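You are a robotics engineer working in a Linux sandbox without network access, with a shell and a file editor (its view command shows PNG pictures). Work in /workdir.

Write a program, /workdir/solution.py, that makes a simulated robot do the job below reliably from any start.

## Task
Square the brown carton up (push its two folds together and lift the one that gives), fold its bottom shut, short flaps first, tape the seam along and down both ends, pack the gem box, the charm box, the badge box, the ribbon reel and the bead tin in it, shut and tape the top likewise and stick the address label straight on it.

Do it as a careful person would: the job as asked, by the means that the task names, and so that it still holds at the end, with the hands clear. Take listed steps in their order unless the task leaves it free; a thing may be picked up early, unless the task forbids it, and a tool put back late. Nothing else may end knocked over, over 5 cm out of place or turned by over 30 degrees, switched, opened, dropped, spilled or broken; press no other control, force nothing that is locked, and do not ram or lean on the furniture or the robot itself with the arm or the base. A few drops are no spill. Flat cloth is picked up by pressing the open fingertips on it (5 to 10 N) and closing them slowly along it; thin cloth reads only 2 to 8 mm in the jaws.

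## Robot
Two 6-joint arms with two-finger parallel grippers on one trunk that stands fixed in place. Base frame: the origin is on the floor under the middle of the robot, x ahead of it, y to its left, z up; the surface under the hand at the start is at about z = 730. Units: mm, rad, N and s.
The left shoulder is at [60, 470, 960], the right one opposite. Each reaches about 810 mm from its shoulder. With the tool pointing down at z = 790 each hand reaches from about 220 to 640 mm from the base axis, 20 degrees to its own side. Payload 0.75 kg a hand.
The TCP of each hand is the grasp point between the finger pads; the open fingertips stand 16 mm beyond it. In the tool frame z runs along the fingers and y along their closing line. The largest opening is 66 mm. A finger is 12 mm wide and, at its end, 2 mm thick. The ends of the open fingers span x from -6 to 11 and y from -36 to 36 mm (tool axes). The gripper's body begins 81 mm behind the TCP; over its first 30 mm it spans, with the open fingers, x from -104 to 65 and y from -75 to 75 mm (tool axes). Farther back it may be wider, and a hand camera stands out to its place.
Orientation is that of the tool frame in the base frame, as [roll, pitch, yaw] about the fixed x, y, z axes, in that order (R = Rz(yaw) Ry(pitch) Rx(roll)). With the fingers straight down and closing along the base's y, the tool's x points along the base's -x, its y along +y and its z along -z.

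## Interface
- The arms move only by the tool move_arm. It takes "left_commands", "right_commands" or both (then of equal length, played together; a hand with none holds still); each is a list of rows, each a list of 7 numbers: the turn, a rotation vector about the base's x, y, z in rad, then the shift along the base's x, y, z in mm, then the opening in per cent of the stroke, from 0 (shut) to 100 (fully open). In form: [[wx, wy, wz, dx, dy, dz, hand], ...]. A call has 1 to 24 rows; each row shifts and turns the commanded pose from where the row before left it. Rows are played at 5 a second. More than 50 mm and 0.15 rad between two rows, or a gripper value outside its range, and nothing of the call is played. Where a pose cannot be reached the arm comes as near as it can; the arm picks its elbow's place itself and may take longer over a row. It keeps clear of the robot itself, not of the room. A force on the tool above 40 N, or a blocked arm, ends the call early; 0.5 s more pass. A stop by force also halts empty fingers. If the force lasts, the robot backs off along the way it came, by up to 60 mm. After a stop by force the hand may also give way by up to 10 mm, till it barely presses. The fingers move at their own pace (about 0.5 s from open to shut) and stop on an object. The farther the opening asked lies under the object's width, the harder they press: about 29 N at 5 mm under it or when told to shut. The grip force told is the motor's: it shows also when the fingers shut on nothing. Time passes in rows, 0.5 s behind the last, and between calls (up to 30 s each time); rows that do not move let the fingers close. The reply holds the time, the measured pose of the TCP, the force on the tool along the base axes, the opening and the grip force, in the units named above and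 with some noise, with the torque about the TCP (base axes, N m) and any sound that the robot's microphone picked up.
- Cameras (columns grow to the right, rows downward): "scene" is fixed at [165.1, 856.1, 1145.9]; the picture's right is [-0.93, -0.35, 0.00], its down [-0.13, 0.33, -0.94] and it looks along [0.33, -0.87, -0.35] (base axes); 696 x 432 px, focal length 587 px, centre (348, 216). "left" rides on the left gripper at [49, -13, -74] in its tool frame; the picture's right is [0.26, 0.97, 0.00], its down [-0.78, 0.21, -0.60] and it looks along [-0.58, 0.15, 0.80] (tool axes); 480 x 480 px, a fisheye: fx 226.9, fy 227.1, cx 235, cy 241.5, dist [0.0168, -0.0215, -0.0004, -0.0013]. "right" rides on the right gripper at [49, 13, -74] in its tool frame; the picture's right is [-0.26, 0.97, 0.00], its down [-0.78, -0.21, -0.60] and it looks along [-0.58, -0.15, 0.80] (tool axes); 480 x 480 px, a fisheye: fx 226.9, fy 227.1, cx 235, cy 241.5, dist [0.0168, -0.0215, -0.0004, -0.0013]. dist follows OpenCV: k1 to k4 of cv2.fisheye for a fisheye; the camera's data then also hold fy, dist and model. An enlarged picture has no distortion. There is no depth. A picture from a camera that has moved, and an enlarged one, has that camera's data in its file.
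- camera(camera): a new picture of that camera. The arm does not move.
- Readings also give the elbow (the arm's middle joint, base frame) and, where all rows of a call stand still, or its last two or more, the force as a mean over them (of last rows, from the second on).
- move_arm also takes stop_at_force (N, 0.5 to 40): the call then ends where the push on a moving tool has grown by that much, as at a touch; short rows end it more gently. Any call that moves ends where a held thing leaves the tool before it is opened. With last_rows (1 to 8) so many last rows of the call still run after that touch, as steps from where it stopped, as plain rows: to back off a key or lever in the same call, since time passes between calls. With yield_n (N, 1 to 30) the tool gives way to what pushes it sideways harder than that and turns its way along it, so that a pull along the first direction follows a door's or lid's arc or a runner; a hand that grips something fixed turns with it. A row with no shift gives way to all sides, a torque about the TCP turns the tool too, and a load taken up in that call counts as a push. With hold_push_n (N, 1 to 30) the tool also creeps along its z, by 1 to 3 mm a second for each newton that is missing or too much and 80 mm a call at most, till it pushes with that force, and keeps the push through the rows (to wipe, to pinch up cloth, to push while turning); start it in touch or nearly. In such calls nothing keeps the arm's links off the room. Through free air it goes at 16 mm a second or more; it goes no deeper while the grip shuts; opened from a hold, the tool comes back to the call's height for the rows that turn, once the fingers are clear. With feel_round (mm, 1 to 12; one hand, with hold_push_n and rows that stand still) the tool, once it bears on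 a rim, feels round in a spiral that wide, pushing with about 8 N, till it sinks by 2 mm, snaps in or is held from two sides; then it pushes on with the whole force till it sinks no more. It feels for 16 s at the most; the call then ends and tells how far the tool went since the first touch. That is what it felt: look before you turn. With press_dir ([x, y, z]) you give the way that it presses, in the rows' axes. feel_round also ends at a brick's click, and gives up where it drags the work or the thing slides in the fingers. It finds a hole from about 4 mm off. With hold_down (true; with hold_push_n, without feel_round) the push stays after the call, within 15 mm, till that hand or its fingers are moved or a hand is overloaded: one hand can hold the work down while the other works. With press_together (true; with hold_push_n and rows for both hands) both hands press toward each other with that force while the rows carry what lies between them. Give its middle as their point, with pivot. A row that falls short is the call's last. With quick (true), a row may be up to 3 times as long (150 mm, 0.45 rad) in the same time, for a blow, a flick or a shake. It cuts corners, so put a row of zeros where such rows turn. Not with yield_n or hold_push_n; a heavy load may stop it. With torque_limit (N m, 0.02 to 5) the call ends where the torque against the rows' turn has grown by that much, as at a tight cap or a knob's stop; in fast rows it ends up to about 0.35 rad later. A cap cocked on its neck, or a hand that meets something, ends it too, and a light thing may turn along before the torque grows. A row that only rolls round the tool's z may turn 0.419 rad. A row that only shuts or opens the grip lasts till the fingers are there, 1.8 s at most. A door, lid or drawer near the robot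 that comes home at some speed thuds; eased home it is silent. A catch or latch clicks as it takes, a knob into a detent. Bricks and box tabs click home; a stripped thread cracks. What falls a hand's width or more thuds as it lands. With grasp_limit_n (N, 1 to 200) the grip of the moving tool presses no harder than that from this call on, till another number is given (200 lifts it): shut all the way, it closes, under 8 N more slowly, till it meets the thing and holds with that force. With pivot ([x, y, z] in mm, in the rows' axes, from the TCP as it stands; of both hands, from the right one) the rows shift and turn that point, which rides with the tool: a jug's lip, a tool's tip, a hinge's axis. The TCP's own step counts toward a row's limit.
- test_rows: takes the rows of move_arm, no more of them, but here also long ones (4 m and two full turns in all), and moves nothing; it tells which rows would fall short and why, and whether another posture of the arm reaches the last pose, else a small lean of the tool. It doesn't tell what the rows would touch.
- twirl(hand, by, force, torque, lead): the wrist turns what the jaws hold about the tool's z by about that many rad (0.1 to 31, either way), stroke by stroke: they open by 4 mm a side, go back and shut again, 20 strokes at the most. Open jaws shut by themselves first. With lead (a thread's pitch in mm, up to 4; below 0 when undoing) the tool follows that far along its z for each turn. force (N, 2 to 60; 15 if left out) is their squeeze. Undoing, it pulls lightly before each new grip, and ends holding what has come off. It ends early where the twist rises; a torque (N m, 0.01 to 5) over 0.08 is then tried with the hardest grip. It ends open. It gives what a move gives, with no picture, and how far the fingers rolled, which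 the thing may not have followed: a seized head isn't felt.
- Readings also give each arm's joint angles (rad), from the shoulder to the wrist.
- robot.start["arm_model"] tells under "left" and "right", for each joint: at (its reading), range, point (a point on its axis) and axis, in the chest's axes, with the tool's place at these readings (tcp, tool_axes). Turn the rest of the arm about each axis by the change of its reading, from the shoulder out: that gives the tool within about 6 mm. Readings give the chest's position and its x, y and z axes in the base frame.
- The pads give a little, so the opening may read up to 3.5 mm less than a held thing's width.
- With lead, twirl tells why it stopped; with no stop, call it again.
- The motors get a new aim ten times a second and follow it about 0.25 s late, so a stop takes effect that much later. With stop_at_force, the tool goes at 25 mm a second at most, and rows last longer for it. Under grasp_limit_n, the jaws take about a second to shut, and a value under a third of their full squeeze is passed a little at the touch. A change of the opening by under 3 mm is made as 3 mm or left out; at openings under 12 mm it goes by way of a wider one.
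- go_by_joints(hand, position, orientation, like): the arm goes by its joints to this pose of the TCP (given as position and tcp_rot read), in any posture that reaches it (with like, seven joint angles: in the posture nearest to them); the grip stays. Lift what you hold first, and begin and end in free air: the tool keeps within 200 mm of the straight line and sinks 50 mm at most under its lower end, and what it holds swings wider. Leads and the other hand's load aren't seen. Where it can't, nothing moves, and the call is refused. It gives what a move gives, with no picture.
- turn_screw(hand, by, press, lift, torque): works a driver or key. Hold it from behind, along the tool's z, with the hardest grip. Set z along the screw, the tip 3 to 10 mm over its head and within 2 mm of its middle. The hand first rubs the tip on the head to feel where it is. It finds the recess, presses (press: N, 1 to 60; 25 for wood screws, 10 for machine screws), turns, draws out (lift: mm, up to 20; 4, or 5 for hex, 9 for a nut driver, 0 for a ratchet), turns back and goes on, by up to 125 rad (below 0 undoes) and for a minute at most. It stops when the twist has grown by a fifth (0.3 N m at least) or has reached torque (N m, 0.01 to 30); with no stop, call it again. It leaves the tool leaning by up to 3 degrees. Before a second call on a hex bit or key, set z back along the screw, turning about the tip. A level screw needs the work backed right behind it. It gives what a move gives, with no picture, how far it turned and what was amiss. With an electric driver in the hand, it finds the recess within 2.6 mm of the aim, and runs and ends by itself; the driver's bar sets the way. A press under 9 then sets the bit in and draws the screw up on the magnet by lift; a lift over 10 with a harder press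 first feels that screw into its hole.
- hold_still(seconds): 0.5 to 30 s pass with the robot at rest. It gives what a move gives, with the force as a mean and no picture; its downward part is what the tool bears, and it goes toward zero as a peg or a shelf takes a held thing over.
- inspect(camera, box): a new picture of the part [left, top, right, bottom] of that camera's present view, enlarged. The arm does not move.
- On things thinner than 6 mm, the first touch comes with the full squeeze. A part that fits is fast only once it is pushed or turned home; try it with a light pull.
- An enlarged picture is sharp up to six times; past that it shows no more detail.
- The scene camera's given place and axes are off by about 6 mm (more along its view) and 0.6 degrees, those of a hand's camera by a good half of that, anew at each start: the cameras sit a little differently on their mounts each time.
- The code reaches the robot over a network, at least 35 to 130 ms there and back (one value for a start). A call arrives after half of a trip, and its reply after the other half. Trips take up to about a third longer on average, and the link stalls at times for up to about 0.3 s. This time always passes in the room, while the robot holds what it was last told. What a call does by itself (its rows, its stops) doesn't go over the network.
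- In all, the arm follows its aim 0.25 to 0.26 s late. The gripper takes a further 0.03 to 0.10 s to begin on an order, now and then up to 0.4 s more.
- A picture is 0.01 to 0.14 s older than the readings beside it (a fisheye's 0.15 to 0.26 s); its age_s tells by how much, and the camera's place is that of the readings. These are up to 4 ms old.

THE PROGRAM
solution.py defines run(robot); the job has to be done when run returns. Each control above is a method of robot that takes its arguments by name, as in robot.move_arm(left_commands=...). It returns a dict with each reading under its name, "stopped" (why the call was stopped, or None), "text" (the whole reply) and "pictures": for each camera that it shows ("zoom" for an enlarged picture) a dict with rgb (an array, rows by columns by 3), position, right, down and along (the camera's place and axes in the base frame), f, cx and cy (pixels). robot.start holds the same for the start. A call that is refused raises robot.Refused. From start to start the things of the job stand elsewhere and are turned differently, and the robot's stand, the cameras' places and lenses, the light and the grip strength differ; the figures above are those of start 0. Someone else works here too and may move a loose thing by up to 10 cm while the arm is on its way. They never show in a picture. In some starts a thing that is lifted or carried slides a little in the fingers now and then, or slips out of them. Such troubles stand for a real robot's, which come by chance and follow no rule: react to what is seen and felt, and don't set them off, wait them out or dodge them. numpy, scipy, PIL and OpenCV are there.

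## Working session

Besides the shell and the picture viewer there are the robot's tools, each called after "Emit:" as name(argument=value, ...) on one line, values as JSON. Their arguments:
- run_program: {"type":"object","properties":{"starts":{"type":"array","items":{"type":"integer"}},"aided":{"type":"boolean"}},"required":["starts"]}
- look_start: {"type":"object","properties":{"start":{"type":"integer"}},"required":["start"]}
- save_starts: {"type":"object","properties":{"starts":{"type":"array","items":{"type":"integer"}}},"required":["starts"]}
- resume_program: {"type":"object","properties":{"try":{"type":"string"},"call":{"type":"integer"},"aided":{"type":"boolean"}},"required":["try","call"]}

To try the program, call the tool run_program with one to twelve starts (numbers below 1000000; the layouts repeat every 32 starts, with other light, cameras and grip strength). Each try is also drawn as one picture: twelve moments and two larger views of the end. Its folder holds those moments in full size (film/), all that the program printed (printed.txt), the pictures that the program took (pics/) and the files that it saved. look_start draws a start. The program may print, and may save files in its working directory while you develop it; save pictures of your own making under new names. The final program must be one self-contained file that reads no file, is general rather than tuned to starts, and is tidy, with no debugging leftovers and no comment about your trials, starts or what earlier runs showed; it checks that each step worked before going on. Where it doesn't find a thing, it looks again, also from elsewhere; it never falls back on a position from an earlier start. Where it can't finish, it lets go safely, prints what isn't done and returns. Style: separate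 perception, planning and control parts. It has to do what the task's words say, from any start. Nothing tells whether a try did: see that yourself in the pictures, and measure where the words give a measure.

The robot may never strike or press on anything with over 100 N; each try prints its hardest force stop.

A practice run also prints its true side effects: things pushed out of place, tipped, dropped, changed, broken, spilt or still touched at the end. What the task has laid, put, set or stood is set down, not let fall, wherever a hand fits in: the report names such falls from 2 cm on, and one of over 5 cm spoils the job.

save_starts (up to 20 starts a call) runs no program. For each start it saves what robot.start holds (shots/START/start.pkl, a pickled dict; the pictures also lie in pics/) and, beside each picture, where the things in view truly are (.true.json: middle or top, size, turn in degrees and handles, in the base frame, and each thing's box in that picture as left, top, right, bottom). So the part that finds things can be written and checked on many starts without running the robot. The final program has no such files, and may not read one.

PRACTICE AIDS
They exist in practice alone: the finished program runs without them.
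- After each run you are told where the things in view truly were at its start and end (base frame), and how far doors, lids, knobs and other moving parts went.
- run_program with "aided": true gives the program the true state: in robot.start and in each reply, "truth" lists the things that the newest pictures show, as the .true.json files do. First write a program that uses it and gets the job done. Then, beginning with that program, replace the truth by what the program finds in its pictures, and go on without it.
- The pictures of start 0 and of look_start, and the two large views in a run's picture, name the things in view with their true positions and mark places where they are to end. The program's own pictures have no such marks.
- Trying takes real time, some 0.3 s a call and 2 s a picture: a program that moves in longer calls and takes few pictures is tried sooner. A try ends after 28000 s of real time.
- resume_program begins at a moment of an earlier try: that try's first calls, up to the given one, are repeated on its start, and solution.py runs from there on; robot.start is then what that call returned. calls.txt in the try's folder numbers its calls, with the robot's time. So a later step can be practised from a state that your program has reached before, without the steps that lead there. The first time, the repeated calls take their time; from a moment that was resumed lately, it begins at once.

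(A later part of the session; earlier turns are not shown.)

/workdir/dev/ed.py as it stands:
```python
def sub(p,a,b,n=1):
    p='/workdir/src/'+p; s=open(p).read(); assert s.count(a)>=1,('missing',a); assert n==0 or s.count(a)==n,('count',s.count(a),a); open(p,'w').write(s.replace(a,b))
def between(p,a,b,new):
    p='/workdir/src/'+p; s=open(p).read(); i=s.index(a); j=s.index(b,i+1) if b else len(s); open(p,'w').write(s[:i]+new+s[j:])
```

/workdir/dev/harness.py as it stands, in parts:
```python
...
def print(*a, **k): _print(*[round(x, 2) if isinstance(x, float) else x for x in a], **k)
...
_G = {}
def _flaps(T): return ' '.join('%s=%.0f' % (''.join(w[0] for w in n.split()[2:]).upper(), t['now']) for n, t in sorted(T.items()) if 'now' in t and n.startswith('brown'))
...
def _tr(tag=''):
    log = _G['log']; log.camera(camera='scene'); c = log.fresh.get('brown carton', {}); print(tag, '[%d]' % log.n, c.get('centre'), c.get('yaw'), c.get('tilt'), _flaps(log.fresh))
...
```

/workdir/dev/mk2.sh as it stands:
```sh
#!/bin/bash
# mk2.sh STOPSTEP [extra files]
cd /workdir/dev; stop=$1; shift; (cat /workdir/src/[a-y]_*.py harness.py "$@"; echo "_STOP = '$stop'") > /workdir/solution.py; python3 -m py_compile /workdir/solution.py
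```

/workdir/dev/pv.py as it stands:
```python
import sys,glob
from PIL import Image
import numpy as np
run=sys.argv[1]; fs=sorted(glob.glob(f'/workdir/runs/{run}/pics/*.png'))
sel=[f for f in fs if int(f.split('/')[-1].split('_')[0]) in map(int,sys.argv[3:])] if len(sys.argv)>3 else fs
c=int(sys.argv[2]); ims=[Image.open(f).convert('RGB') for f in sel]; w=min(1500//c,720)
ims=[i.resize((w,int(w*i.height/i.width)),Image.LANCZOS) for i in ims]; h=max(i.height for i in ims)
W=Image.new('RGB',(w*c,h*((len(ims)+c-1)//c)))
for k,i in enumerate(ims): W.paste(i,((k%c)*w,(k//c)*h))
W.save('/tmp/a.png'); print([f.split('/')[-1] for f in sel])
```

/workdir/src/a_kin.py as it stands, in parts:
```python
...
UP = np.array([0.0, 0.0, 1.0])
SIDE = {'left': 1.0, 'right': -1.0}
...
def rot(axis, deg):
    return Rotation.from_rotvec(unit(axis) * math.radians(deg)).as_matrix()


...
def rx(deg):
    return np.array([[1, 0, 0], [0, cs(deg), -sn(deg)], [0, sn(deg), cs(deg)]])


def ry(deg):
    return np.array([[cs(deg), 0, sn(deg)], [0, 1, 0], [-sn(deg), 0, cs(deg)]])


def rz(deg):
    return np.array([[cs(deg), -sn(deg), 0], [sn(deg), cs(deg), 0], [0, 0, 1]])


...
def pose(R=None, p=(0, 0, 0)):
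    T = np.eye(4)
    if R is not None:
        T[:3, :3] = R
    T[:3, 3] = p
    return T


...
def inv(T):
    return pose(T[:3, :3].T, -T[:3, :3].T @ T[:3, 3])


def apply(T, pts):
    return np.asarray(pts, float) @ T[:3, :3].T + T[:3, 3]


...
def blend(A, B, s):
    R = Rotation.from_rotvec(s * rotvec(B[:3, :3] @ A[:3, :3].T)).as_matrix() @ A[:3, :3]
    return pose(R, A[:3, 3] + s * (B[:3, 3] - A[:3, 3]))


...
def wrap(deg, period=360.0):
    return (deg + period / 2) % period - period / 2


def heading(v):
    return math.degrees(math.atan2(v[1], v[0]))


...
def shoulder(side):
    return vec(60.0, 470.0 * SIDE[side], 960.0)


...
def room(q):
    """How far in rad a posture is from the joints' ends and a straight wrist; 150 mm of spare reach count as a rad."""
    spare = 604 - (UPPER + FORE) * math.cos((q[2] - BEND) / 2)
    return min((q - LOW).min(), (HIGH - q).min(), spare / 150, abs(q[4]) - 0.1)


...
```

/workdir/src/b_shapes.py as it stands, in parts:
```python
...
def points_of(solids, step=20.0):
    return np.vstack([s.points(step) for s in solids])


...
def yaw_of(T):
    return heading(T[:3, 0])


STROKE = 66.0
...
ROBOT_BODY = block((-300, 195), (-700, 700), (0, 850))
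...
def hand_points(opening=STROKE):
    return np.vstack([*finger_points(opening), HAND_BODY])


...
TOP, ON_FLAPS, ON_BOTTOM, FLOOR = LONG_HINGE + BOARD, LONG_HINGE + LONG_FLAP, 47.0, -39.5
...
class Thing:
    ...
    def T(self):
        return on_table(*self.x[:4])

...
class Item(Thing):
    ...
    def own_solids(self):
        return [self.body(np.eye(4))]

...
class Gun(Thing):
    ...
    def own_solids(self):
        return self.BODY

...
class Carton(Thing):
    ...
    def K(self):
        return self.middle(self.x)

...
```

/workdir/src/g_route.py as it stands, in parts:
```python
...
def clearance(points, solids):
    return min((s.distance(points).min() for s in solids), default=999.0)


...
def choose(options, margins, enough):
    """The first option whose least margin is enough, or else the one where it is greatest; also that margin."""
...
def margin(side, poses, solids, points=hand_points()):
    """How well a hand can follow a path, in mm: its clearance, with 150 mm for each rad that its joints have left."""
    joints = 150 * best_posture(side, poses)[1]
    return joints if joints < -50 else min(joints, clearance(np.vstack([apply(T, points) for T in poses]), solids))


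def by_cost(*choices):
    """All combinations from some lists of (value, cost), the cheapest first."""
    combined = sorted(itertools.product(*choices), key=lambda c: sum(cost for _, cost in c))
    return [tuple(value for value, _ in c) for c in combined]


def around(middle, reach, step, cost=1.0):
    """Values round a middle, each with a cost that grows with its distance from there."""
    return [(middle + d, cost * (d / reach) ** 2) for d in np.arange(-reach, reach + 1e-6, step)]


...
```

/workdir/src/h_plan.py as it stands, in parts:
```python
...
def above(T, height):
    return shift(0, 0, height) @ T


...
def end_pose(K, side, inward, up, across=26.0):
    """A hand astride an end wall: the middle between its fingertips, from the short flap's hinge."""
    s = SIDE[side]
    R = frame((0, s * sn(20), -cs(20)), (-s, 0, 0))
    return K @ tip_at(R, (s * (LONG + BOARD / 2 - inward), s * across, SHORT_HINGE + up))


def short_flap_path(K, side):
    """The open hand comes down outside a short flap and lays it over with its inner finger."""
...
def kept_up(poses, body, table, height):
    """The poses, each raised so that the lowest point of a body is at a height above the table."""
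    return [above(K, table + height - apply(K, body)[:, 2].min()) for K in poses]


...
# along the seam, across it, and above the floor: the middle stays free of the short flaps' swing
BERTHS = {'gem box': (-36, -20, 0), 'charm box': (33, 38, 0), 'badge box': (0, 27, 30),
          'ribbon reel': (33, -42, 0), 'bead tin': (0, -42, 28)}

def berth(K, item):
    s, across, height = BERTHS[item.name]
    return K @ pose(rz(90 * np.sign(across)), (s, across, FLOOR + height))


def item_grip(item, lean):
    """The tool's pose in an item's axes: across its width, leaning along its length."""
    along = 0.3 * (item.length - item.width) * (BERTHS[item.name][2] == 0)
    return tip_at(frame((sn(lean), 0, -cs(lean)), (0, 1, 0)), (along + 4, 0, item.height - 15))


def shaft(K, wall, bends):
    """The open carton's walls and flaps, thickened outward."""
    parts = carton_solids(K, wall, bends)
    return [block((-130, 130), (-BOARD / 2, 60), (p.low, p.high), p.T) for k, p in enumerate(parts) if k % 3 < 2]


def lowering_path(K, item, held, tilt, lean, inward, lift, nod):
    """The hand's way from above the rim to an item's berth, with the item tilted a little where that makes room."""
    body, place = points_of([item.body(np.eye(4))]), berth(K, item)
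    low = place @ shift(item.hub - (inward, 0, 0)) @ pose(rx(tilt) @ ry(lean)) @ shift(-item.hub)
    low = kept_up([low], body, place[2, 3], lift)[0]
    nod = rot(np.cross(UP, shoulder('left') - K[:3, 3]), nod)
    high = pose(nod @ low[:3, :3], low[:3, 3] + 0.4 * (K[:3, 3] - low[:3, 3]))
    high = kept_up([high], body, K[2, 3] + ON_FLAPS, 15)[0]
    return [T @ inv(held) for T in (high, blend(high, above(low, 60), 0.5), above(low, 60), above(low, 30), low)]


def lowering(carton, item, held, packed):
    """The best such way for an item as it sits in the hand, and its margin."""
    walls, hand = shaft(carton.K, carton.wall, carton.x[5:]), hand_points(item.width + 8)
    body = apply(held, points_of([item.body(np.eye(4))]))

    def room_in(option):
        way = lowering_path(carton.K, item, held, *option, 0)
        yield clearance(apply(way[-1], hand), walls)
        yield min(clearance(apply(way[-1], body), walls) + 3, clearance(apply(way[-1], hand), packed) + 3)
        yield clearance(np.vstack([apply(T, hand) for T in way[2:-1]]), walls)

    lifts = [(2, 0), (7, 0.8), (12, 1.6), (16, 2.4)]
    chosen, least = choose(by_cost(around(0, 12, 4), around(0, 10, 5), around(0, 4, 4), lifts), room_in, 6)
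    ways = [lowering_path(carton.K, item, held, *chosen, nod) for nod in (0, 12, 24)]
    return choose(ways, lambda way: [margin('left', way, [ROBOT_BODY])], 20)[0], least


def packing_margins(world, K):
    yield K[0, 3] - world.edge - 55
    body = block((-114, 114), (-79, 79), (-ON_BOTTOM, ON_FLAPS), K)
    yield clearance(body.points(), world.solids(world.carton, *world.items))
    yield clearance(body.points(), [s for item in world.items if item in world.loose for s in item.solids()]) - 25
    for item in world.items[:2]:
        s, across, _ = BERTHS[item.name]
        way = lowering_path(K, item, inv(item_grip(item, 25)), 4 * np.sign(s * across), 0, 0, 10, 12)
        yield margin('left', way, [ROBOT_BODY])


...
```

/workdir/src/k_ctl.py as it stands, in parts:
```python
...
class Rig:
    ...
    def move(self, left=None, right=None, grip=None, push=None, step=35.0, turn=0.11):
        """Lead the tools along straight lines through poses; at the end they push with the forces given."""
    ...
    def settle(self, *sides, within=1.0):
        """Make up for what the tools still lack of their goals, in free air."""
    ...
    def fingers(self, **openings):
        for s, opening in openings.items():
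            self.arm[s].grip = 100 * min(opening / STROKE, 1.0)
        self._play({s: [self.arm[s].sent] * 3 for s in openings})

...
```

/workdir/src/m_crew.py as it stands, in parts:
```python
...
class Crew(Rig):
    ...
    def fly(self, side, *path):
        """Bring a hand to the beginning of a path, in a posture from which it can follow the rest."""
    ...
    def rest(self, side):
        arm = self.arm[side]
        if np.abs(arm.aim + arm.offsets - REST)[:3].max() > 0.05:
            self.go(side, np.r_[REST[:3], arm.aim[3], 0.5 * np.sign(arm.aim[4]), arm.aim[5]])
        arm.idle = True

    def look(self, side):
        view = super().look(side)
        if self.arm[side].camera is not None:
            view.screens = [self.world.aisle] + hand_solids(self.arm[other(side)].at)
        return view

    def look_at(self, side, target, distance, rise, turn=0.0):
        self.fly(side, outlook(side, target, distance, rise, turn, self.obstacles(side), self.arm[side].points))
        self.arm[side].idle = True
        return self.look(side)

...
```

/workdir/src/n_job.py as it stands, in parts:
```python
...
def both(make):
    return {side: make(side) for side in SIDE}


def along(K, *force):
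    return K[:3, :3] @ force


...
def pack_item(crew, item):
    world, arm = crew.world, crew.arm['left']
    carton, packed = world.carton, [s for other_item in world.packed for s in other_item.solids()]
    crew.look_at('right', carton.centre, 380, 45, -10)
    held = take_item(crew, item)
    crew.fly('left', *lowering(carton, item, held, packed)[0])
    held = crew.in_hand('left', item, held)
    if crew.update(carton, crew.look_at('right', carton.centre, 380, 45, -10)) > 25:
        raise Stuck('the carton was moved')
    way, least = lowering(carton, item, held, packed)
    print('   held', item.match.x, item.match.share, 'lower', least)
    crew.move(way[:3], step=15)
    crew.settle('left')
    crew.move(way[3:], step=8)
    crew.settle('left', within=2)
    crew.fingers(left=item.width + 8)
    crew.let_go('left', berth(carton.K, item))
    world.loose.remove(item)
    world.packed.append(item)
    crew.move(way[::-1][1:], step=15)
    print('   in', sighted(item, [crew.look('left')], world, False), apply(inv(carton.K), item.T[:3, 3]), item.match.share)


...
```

Emit:
resume_program(try="080_start1", call=496, aided=true)

```text
start 1: the program ran to its end; ended at 881 s after 32 calls; force stops 1, the hardest at 40 N; side effects: oc carton is still touched; oc carton back top is still touched; picture: runs/081_start1/film.png
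truly, at the start (base frame, mm): brown carton middle [460.0, 80.0, 732.0], turned -90.0 degrees; gem box middle [380.0, 421.0, 744.0], turned -55.0 degrees; brown carton inside top [420.0, 80.0, 808.0], turned -90.0 degrees; charm box middle [486.0, 463.0, 745.0], turned 130.0 degrees; badge box middle [359.0, 238.0, 742.0], turned -20.0 degrees; ribbon reel middle [455.0, 284.0, 744.0], turned 162.0 degrees; bead tin middle [622.0, 427.0, 743.0], turned 68.0 degrees; address label middle [515.0, -440.0, 805.0], turned -90.0 degrees; brown carton back bottom flap middle [376.0, -70.0, 741.0], turned to 0.0 degrees (shut 90.0, open 0.0); brown carton back wall middle [460.0, -70.0, 741.0], turned to 178.0 degrees (shut 90.0, open 0.0); brown carton front bottom flap middle [376.0, 80.0, 732.0], turned to 0.0 degrees (shut 90.0, open 0.0); brown carton left bottom flap middle [380.0, 115.0, 738.0], turned to 0.0 degrees (shut 90.0, open 0.0); brown carton left wall middle [460.0, 115.0, 738.0], turned to 2.0 degrees (shut 90.0, open 0.0); brown carton back top flap middle [544.0, -70.0, 741.0], turned to 0.0 degrees (shut 90.0, open 0.0); brown carton front top flap middle [544.0, 80.0, 732.0], turned to 0.0 degrees (shut 90.0, open 0.0); brown carton left top flap middle [540.0, 115.0, 738.0], turned to 0.0 degrees (shut 90.0, open 0.0)
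truly, at the end (base frame, mm): brown carton middle [454.0, -144.0, 777.0], turned 148.0 degrees; gem box middle [534.0, -92.0, 751.0], turned -118.0 degrees; brown carton inside top [495.0, -79.0, 738.0], turned 148.0 degrees; bead tin middle [509.0, -54.0, 777.0], turned 131.0 degrees; address label middle [515.0, -440.0, 805.0], turned -90.0 degrees; brown carton right wall middle [401.0, -20.0, 777.0], turned to 90.6 degrees (shut 90.0, open 0.0); brown carton right top flap middle [432.0, -40.0, 830.0], turned to 73.8 degrees (shut 90.0, open 0.0); brown carton back top flap middle [536.0, -17.0, 861.0], turned to 3.2 degrees (shut 90.0, open 0.0); brown carton front top flap middle [456.0, -141.0, 861.0], turned to 4.8 degrees (shut 90.0, open 0.0); brown carton front bottom flap middle [474.0, -112.0, 732.0], turned to 90.0 degrees (shut 90.0, open 0.0); brown carton back wall middle [538.0, -15.0, 777.0], turned to 89.4 degrees (shut 90.0, open 0.0); brown carton left top flap middle [559.0, -119.0, 829.0], turned to 75.0 degrees (shut 90.0, open 0.0); brown carton left bottom flap middle [558.0, -118.0, 735.0], turned to 89.7 degrees (shut 90.0, open 0.0); brown carton left wall middle [590.0, -139.0, 777.0], turned to 90.6 degrees (shut 90.0, open 0.0); red tape gun middle [502.0, -283.0, 759.0], turned 2.0 degrees; carton leaflet middle [777.0, 5.0, 863.0], turned -90.0 degrees
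truly, parts that move: brown carton back bottom flap turns from 90 (shut) to 0 (open) degrees: 0 at the start, 0 to 90.1 on the way, 90 at the end; brown carton back wall turns from 90 (shut) to 0 (open) degrees: 178 at the start, 87.8 to 178 on the way, 89.4 at the end; brown carton front bottom flap turns from 90 (shut) to 0 (open) degrees: 0 at the start, 0 to 90.2 on the way, 90 at the end; brown carton left bottom flap turns from 90 (shut) to 0 (open) degrees: 0 at the start, 0 to 89.9 on the way, 89.7 at the end; brown carton left wall turns from 90 (shut) to 0 (open) degrees: 2 at the start, 2 to 92.2 on the way, 90.6 at the end; brown carton back top flap turns from 90 (shut) to 0 (open) degrees: 0 at the start, 0 to 4.9 on the way, 3.2 at the end; brown carton front top flap turns from 90 (shut) to 0 (open) degrees: 0 at the start, 0 to 17.2 on the way, 4.8 at the end; brown carton left top flap turns from 90 (shut) to 0 (open) degrees: 0 at the start, 0 to 134.9 on the way, 75 at the end
resumed 080_start1/state_topspot.key 0.2
   pinch [(34.9, array([3.1, 1.8, 0.9])), (32.6, array([-4.3,  1.3,  0.5]))]
 [505] [369.0, -117.0, 777.0] 145.0 90 BBF=90 BTF=0 BW=88 LBF=90 LTF=135 LW=92 RTF=133 RW=92
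   [513] carton [416 -60 145 729  87  85  85   1   1] 0.65 err [ 0.5 -4.3 -0.6] -0.2 | BBF=90 BTF=0 BW=88 FBF=90 FTF=1 LBF=90 LTF=75 LW=92 RTF=74 RW=92
== short2 done at call 514 (cpu 0)
pin [-12.1  -9.   -5.8]
   [528] STOP stopped in row 4 (left hand): the force on the tool passed its limit at 40 N (the readings are from after the stop); the commanded <fold_long_flaps:1875>
FAILED Stuck('a move ended early') [('fold_long_flaps', 1875), ('move', 1486), ('_play', 1450)]
```

```bash
cd /workdir/dev; cat > x3.py <<'EOF'
def _items(crew,tag):
    log=_G['log']; T=log.truth; a,b=(np.array(T['brown carton '+n]['centre']) for n in ('left wall','right wall')); K=pose(rz(heading(b-a)),(a+b)/2)
    print(tag,K[:3,3],yaw_of(K),_flaps(T),[(n.split()[0],apply(inv(K),T[n]['centre']),round(wrap(T[n]['yaw']-yaw_of(K),180))) for n in [i.name for i in crew.world.items] if n in T])
    print({n:{k:v for k,v in t.items() if k in('size','centre','now')} for n,t in T.items() if n in('brown carton left top flap','brown carton right top flap','gem box','ribbon reel','charm box')})
def pinch(crew):
    carton = crew.world.carton; K = carton.K
    crew.look_at('left',carton.centre,260,85); _items(crew,'before')
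    paths = both(lambda s: short_flap_path(K, s)); down = both(lambda s: (0, 0, -2))
    for side in SIDE: crew.fly(side, *paths[side], end_pose(K, side, 15, -30), end_pose(K, side, 15, 100))
    crew.move(**both(lambda s: paths[s][:2]), grip=both(lambda s: STROKE))
    crew.move(**both(lambda s: paths[s][2:7]), step=8, push=both(lambda s: along(K, -2.5 * SIDE[s], 0, -2.5)))
    crew.move(**both(lambda s: paths[s][7:] + [end_pose(K, s, 12, -30)]), step=8, push=down)
    crew.fingers(left=22, right=22); crew.look('left'); crew.look('right'); _tr(); _items(crew,'pinch'); print([crew.arm[s].width for s in SIDE],[crew.reply[s+'_finger_force'] for s in SIDE])
    crew.fingers(left=STROKE, right=STROKE); crew.move(**both(lambda s: end_pose(K, s, 15, 100)))
    crew.rest('right'); crew.look_at('left',carton.centre,220,88); _items(crew,'after')
STEPS=STEPS[:10]+(('pinch',pinch),)
EOF
./mk2.sh pinch x3.py
```

```text
(no output)
```

Emit:
resume_program(try="080_start1", call=496, aided=true)

```text
start 1: the program crashed; ended at 833 s after 3 calls; force stops 0; side effects: none; picture: runs/082_start1/film.png
truly, at the start (base frame, mm): brown carton middle [460.0, 80.0, 732.0], turned -90.0 degrees; gem box middle [380.0, 421.0, 744.0], turned -55.0 degrees; brown carton inside top [420.0, 80.0, 808.0], turned -90.0 degrees; charm box middle [486.0, 463.0, 745.0], turned 130.0 degrees; badge box middle [359.0, 238.0, 742.0], turned -20.0 degrees; ribbon reel middle [455.0, 284.0, 744.0], turned 162.0 degrees; bead tin middle [622.0, 427.0, 743.0], turned 68.0 degrees; address label middle [515.0, -440.0, 805.0], turned -90.0 degrees; brown carton back bottom flap middle [376.0, -70.0, 741.0], turned to 0.0 degrees (shut 90.0, open 0.0); brown carton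 back wall middle [460.0, -70.0, 741.0], turned to 178.0 degrees (shut 90.0, open 0.0); brown carton front bottom flap middle [376.0, 80.0, 732.0], turned to 0.0 degrees (shut 90.0, open 0.0); brown carton left bottom flap middle [380.0, 115.0, 738.0], turned to 0.0 degrees (shut 90.0, open 0.0); brown carton left wall middle [460.0, 115.0, 738.0], turned to 2.0 degrees (shut 90.0, open 0.0); brown carton back top flap middle [544.0, -70.0, 741.0], turned to 0.0 degrees (shut 90.0, open 0.0); brown carton front top flap middle [544.0, 80.0, 732.0], turned to 0.0 degrees (shut 90.0, open 0.0); brown carton left top flap middle [540.0, 115.0, 738.0], turned to 0.0 degrees (shut 90.0, open 0.0)
truly, at the end (base frame, mm): brown carton middle [372.0, -116.0, 777.0], turned 145.0 degrees; gem box middle [465.0, -58.0, 751.0], turned -123.0 degrees; brown carton inside top [415.0, -53.0, 738.0], turned 145.0 degrees; charm box middle [371.0, -60.0, 752.0], turned -125.0 degrees; badge box middle [404.0, -70.0, 775.0], turned 57.0 degrees; ribbon reel middle [416.0, 5.0, 751.0], turned -100.0 degrees; bead tin middle [444.0, -20.0, 777.0], turned 128.0 degrees; address label middle [515.0, -440.0, 805.0], turned -90.0 degrees; brown carton back top flap middle [464.0, 6.0, 861.0], turned to 0.2 degrees (shut 90.0, open 0.0); brown carton right top flap middle [326.0, 9.0, 857.0], turned to -0.0 degrees (shut 90.0, open 0.0); brown carton front top flap middle [372.0, -115.0, 861.0], turned to 1.4 degrees (shut 90.0, open 0.0); brown carton back wall middle [464.0, 6.0, 777.0], turned to 87.8 degrees (shut 90.0, open 0.0); brown carton right wall middle [326.0, 9.0, 777.0], turned to 92.2 degrees (shut 90.0, open 0.0); brown carton left top flap middle [510.0, -119.0, 857.0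], turned to 0.0 degrees (shut 90.0, open 0.0); brown carton right bottom flap middle [357.0, -14.0, 735.0], turned to 89.8 degrees (shut 90.0, open 0.0); brown carton back bottom flap middle [443.0, -25.0, 732.0], turned to 90.0 degrees (shut 90.0, open 0.0)
truly, parts that move: brown carton back bottom flap turns from 90 (shut) to 0 (open) degrees: 0 at the start, 0 to 90 on the way, 90 at the end; brown carton back wall turns from 90 (shut) to 0 (open) degrees: 178 at the start, 87.8 to 178 on the way, 87.8 at the end; brown carton front bottom flap turns from 90 (shut) to 0 (open) degrees: 0 at the start, 0 to 0 on the way, 0 at the end; brown carton left bottom flap turns from 90 (shut) to 0 (open) degrees: 0 at the start, 0 to 0 on the way, 0 at the end; brown carton left wall turns from 90 (shut) to 0 (open) degrees: 2 at the start, 2 to 92.2 on the way, 92.2 at the end; brown carton back top flap turns from 90 (shut) to 0 (open) degrees: 0 at the start, 0 to 0.2 on the way, 0.2 at the end; brown carton front top flap turns from 90 (shut) to 0 (open) degrees: 0 at the start, 0 to 1.4 on the way, 1.4 at the end; brown carton left top flap turns from 90 (shut) to 0 (open) degrees: 0 at the start, 0 to 0 on the way, 0 at the end
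resumed 080_start1/state_topspot.key 0.2
Traceback (most recent call last):
  File "solution.py", line 2159, in run
    t0 = _time.process_time(); step(crew); crew.wait(0.5); r = crew.reply; crew.reply = {a: b for a, b in r.items() if a != 'pictures'}
                               ~~~~^^^^^^
  File "solution.py", line 2175, in pinch
    crew.look_at('left',carton.centre,260,85); _items(crew,'before')
                                               ~~~~~~^^^^^^^^^^^^^^^
  File "solution.py", line 2170, in _items
    log=_G['log']; T=log.truth; a,b=(np.array(T['brown carton '+n]['centre']) for n in ('left wall','right wall')); K=pose(rz(heading(b-a)),(a+b)/2)
                                ^^^
  File "solution.py", line 2170, in <genexpr>
    log=_G['log']; T=log.truth; a,b=(np.array(T['brown carton '+n]['centre']) for n in ('left wall','right wall')); K=pose(rz(heading(b-a)),(a+b)/2)
                                              ~^^^^^^^^^^^^^^^^^^^
KeyError: 'brown carton left wall'
```

```bash
cd /workdir/dev; python3 pv.py 082_start1 3
```

```text
['562_left.png']
```

View /tmp/a.png

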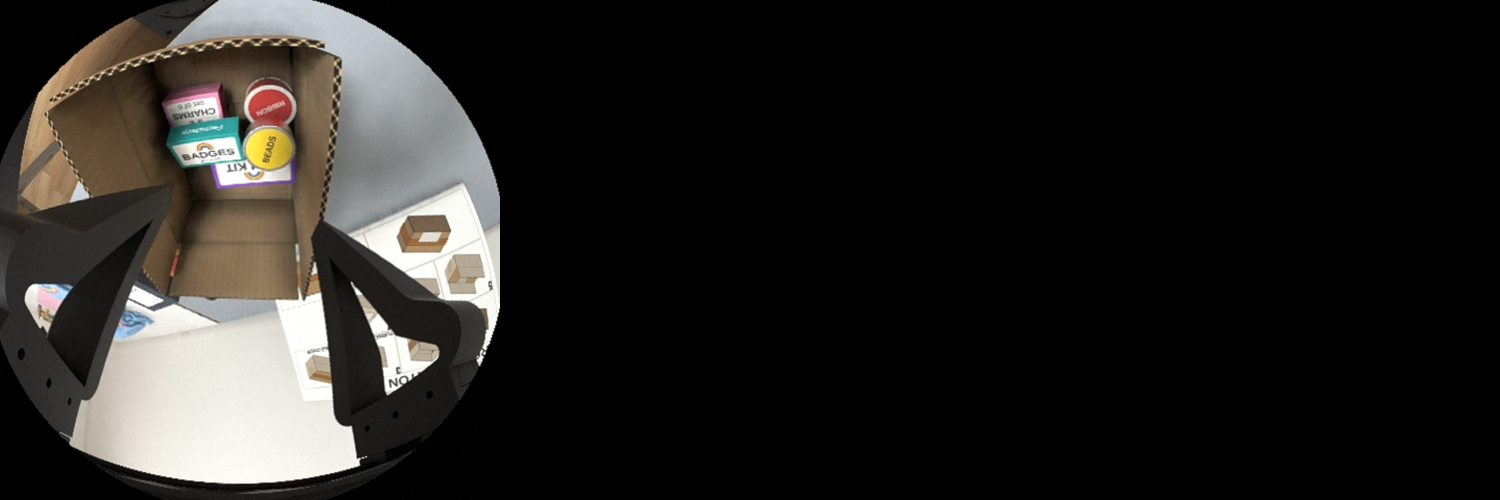

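```bash
cd /workdir/dev; python3 - <<'EOF'
from ed import *
between('h_plan.py',"BERTHS = ","def berth","""BERTHS = {'gem box': (-25, -20, 0), 'charm box': (25, 38, 0), 'badge box': (8, 27, 30),
          'ribbon reel': (26, -42, 0), 'bead tin': (-6, -42, 28)}


""")
sub('h_plan.py',"item.height - 15))","item.height - 13))")
between('h_plan.py',"def lowering_path","def packing_margins",'''def lowering_path(K, item, held, tilt, lean, inward, lift, nod):
    """The hand's way from above the rim to an item's berth, with the item tilted a little where that makes room.
    An item of the second row comes down beside its berth and is swung against the first row."""
    body, place = points_of(item.own_solids()), berth(K, item)
    low = kept_up([place @ pose(rx(tilt) @ ry(lean), (-inward, 0, 0))], body, place[2, 3], lift)[0]
    pivot = pose(K[:3, :3], low[:3, 3] + 120 * UP)
    beside = pivot @ pose(ry(-4 if BERTHS[item.name][0] > 20 else 0)) @ inv(pivot) @ low
    nod = rot(np.cross(UP, shoulder('left') - K[:3, 3]), nod)
    high = pose(nod @ beside[:3, :3], low[:3, 3] + 0.4 * (K[:3, 3] - low[:3, 3]))
    high = kept_up([high], body, K[2, 3] + ON_FLAPS, 15)[0]
    way = (high, blend(high, above(beside, 60), 0.5), above(beside, 60), above(beside, 30), above(beside, 2), low)
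    return [T @ inv(held) for T in way]


def lowering(carton, item, held, packed):
    """The best such way for an item as it sits in the hand, and its margin."""
    walls, hand = shaft(carton.K, carton.wall, carton.x[5:]), hand_points(item.width + 8)
    body = apply(held, points_of(item.own_solids()))

    def room_in(option):
        way = lowering_path(carton.K, item, held, *option, 0)
        yield clearance(apply(way[-1], hand), walls)
        yield min(clearance(apply(way[-1], body), walls) + 3, clearance(apply(way[-1], hand), packed) + 6)
        yield clearance(np.vstack([apply(T, hand) for T in way[2:-1]]), walls)

    lifts = [(2, 0), (7, 0.8), (12, 1.6), (16, 2.4)]
    chosen, least = choose(by_cost(around(0, 8, 4, 2), around(0, 10, 5), around(0, 4, 4), lifts), room_in, 6)
    print('   chosen', chosen)
    ways = [lowering_path(carton.K, item, held, *chosen, nod) for nod in (0, 12, 24)]
    return choose(ways, lambda way: [margin('left', way, [ROBOT_BODY])], 20)[0], least


''')
sub('h_plan.py','''        s, across, _ = BERTHS[item.name]
        way = lowering_path(K, item, inv(item_grip(item, 25)), 4 * np.sign(s * across), 0, 0, 10, 12)''','''        way = lowering_path(K, item, inv(item_grip(item, 25)), 0, 0, 0, 10, 12)''')
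sub('n_job.py',"crew.move(way[::-1][1:], step=15)","crew.move([above(way[-1], 60), way[1], way[0]], step=15)")
sub('n_job.py',"""    crew.settle('left', within=2)
    crew.fingers(left=item.width + 8)""","""    crew.settle('left', within=1.5)
    crew.fingers(left=item.width + 8)""")
EOF
./mk2.sh short2
```

```text
(no output)
```

Emit:
resume_program(try="078_start1", call=301, aided=true)

```text
start 1: the program ran to its end; ended at 868 s after 217 calls; force stops 0; side effects: oc carton left is still touched; oc carton left top is still touched; oc carton right top is still touched; picture: runs/083_start1/film.png
truly, at the start (base frame, mm): brown carton middle [460.0, 80.0, 732.0], turned -90.0 degrees; gem box middle [380.0, 421.0, 744.0], turned -55.0 degrees; brown carton inside top [420.0, 80.0, 808.0], turned -90.0 degrees; charm box middle [486.0, 463.0, 745.0], turned 130.0 degrees; badge box middle [359.0, 238.0, 742.0], turned -20.0 degrees; ribbon reel middle [455.0, 284.0, 744.0], turned 162.0 degrees; bead tin middle [622.0, 427.0, 743.0], turned 68.0 degrees; address label middle [515.0, -440.0, 805.0], turned -90.0 degrees; brown carton back bottom flap middle [376.0, -70.0, 741.0], turned to 0.0 degrees (shut 90.0, open 0.0); brown carton back wall middle [460.0, -70.0, 741.0], turned to 178.0 degrees (shut 90.0, open 0.0); brown carton front bottom flap middle [376.0, 80.0, 732.0], turned to 0.0 degrees (shut 90.0, open 0.0); brown carton left bottom flap middle [380.0, 115.0, 738.0], turned to 0.0 degrees (shut 90.0, open 0.0); brown carton left wall middle [460.0, 115.0, 738.0], turned to 2.0 degrees (shut 90.0, open 0.0); brown carton back top flap middle [544.0, -70.0, 741.0], turned to 0.0 degrees (shut 90.0, open 0.0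); brown carton front top flap middle [544.0, 80.0, 732.0], turned to 0.0 degrees (shut 90.0, open 0.0); brown carton left top flap middle [540.0, 115.0, 738.0], turned to 0.0 degrees (shut 90.0, open 0.0)
truly, at the end (base frame, mm): brown carton middle [374.0, -123.0, 777.0], turned 146.0 degrees; gem box middle [454.0, -56.0, 750.0], turned -123.0 degrees; brown carton inside top [416.0, -59.0, 738.0], turned 146.0 degrees; charm box middle [380.0, -72.0, 751.0], turned -121.0 degrees; badge box middle [394.0, -74.0, 777.0], turned 53.0 degrees; ribbon reel middle [422.0, -7.0, 750.0], turned -97.0 degrees; bead tin middle [449.0, -25.0, 777.0], turned 122.0 degrees; address label middle [515.0, -440.0, 805.0], turned -90.0 degrees; brown carton right top flap middle [340.0, -8.0, 785.0], turned to 153.8 degrees (shut 90.0, open 0.0); brown carton right wall middle [326.0, 2.0, 777.0], turned to 92.2 degrees (shut 90.0, open 0.0); brown carton left top flap middle [495.0, -111.0, 787.0], turned to 146.7 degrees (shut 90.0, open 0.0); brown carton left wall middle [512.0, -123.0, 777.0], turned to 92.2 degrees (shut 90.0, open 0.0); brown carton right bottom flap middle [357.0, -21.0, 735.0], turned to 89.8 degrees (shut 90.0, open 0.0); brown carton left bottom flap middle [481.0, -101.0, 735.0], turned to 89.8 degrees (shut 90.0, open 0.0); brown carton back wall middle [464.0, 1.0, 777.0], turned to 87.8 degrees (shut 90.0, open 0.0); brown carton back top flap middle [464.0, 1.0, 861.0], turned to 0.2 degrees (shut 90.0, open 0.0)
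truly, parts that move: brown carton back bottom flap turns from 90 (shut) to 0 (open) degrees: 0 at the start, 0 to 90.1 on the way, 90.1 at the end; brown carton back wall turns from 90 (shut) to 0 (open) degrees: 178 at the start, 87.8 to 178 on the way, 87.8 at the end; brown carton front bottom flap turns from 90 (shut) to 0 (open) degrees: 0 at the start, 0 to 90.2 on the way, 90.1 at the end; brown carton left bottom flap turns from 90 (shut) to 0 (open) degrees: 0 at the start, 0 to 89.9 on the way, 89.8 at the end; brown carton left wall turns from 90 (shut) to 0 (open) degrees: 2 at the start, 2 to 92.2 on the way, 92.2 at the end; brown carton back top flap turns from 90 (shut) to 0 (open) degrees: 0 at the start, 0 to 0.2 on the way, 0.2 at the end; brown carton front top flap turns from 90 (shut) to 0 (open) degrees: 0 at the start, 0 to 1.2 on the way, 0.9 at the end; brown carton left top flap turns from 90 (shut) to 0 (open) degrees: 0 at the start, 0 to 146.7 on the way, 146.7 at the end
0.0, 0.0, 0.0, 16)
   [325] carton [372  63 154 729  86   0  -3   1   3] 0.90 err [ 2.1 -1.1 -0.6] 0.6 | BBF=90 BTF=0 BW=88 FBF=90 FTF=1 LBF=90 LTF=0 LW=92 RTF=-0 RW=92
   chosen (0.0, -5.0, 0.0, 16)
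   held [ 1.   0.  -0.4 -0.2  0.4  0.9] 0.95 lower 7.08
   in True [-23.8 -18.7 -41.8] 0.99
pick charm box 40.0 48.1 [-0.1  0.3  2. ] 2.51
   chosen (0.0, -5.0, 0.0, 7)
   [358] carton [372  64 153 729  87   0   0   1   3] 0.89 err [ 1.7 -0.3 -0.6] -0.1 | BBF=90 BTF=0 BW=88 FBF=90 FTF=1 LBF=90 LTF=0 LW=92 RBF=90 RTF=-0 RW=92
   chosen (0.0, -5.0, 0.0, 12)
   held [ 3.3  0.3  6.2 -5.8  0.6  0.5] 0.91 lower 6.41
   in True [ 22.2  36.7 -39.9] 0.87
pick badge box 27.8 46.9 [ 1.6 -2.3  0.3] 3.28
   chosen (0.0, 5.0, 0.0, 2)
   [392] carton [372  65 153 730  87   0   0   1   3] 0.91 err [ 1.8  0.1 -0.5] -0.1 | BBF=90 BTF=0 BW=88 FBF=90 FTF=1 LBF=90 LTF=0 LW=92 RBF=90 RTF=-0 RW=92
   chosen (0.0, 5.0, 0.0, 2)
   held [-3.3  0.4  4.3  1.7  1.7  1.4] 0.48 lower 11.38
   in True [ 10.5  31.  -10.7] 0.85
pick ribbon reel 29.53 50.3 [ 0.6  0.2 -0.2] 2.25
   chosen (0.0, -5.0, 4.0, 12)
   [428] carton [372  64 154 730  86   0  -2   1   3] 0.90 err [ 1.8 -0.9 -0.5] 0.7 | BBF=90 BTF=0 BW=88 FBF=90 FTF=1 LBF=90 LTF=0 LW=92 RBF=90 RTF=-0 RW=92
   chosen (4.0, 0.0, 0.0, 16)
   held [-0.8 -0.3  3.1  1.5 -0.   0. ] 1.0 lower 6.1
   in True [ 25.  -42.  -39.6] 1.0
   [447] NOT SEEN bead tin
the bead tin is not where it was; backing off
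pick bead tin 29.38 52.0 [-1.5 -0.6 -0.9] 0.62
   chosen (0.0, 0.0, 0.0, 2)
   [476] carton [372  64 154 730  87   0  -3   1   3] 0.90 err [ 2.1 -0.4 -0.5] 0.6 | BBF=90 BTF=0 BW=88 FBF=90 FTF=1 LBF=90 LTF=0 LW=92 RBF=90 RTF=-0 RW=92
   chosen (0.0, 0.0, 0.0, 2)
   held [-2.6 -0.   0.1  0.2 -0.1  0. ] 1.0 lower 8.7
   in True [ -6.  -40.9 -10.6] 0.98
   [492] carton [368  63 153 730  87   0  -6   1   1] 0.77 err [-1.5 -1.6  0.1] 0.2 | BBF=90 BTF=0 BW=88 FBF=90 FTF=1 LBF=90 LTF=0 LW=92 RBF=90 RTF=-0 RW=92
== pack done at call 493 (cpu 5)
spot [420. -60.] 144.0 [59.  52.5 22.1 43.  45.8 55.6 23.2 21.6 61.1]
carry right 31.78
   [510] carton [422 -58 145 729  86  -2   1   1   3] 0.78 err [ 1.3 -3.1 -0.6] 0.3 | BBF=90 BTF=0 BW=88 FBF=90 FTF=1 LBF=90 LTF=0 LW=92 RBF=90 RTF=-0 RW=92
== topspot done at call 511 (cpu 1)
   [518] STOP stopped in row 3 (left hand): the held thing left the tool; the commanded pose is now the measured one <fold_short_flaps:1851>
FAILED Stuck('a move ended early') [('fold_short_flaps', 1851), ('fingers', 1510), ('_play', 1453)]
```

```bash
cd /workdir; ls; wc -l src/*.py; cat dev/mk2.sh; ls runs | tail -5
```

```text
__pycache__
dev
last.sh
mont.py
pics
runs
shots
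solution.py
src
start0
tab.py
  203 src/a_kin.py
  285 src/b_shapes.py
  125 src/c_cam.py
  111 src/d_cal.py
  187 src/e_see.py
  107 src/g_route.py
  323 src/h_plan.py
  217 src/k_ctl.py
  172 src/m_crew.py
  361 src/n_job.py
 2091 total
#!/bin/bash
# mk2.sh STOPSTEP [extra files]
cd /workdir/dev; stop=$1; shift; (cat /workdir/src/[a-y]_*.py harness.py "$@"; echo "_STOP = '$stop'") > /workdir/solution.py; python3 -m py_compile /workdir/solution.py
079_start1
080_start1
081_start1
082_start1
083_start1
```

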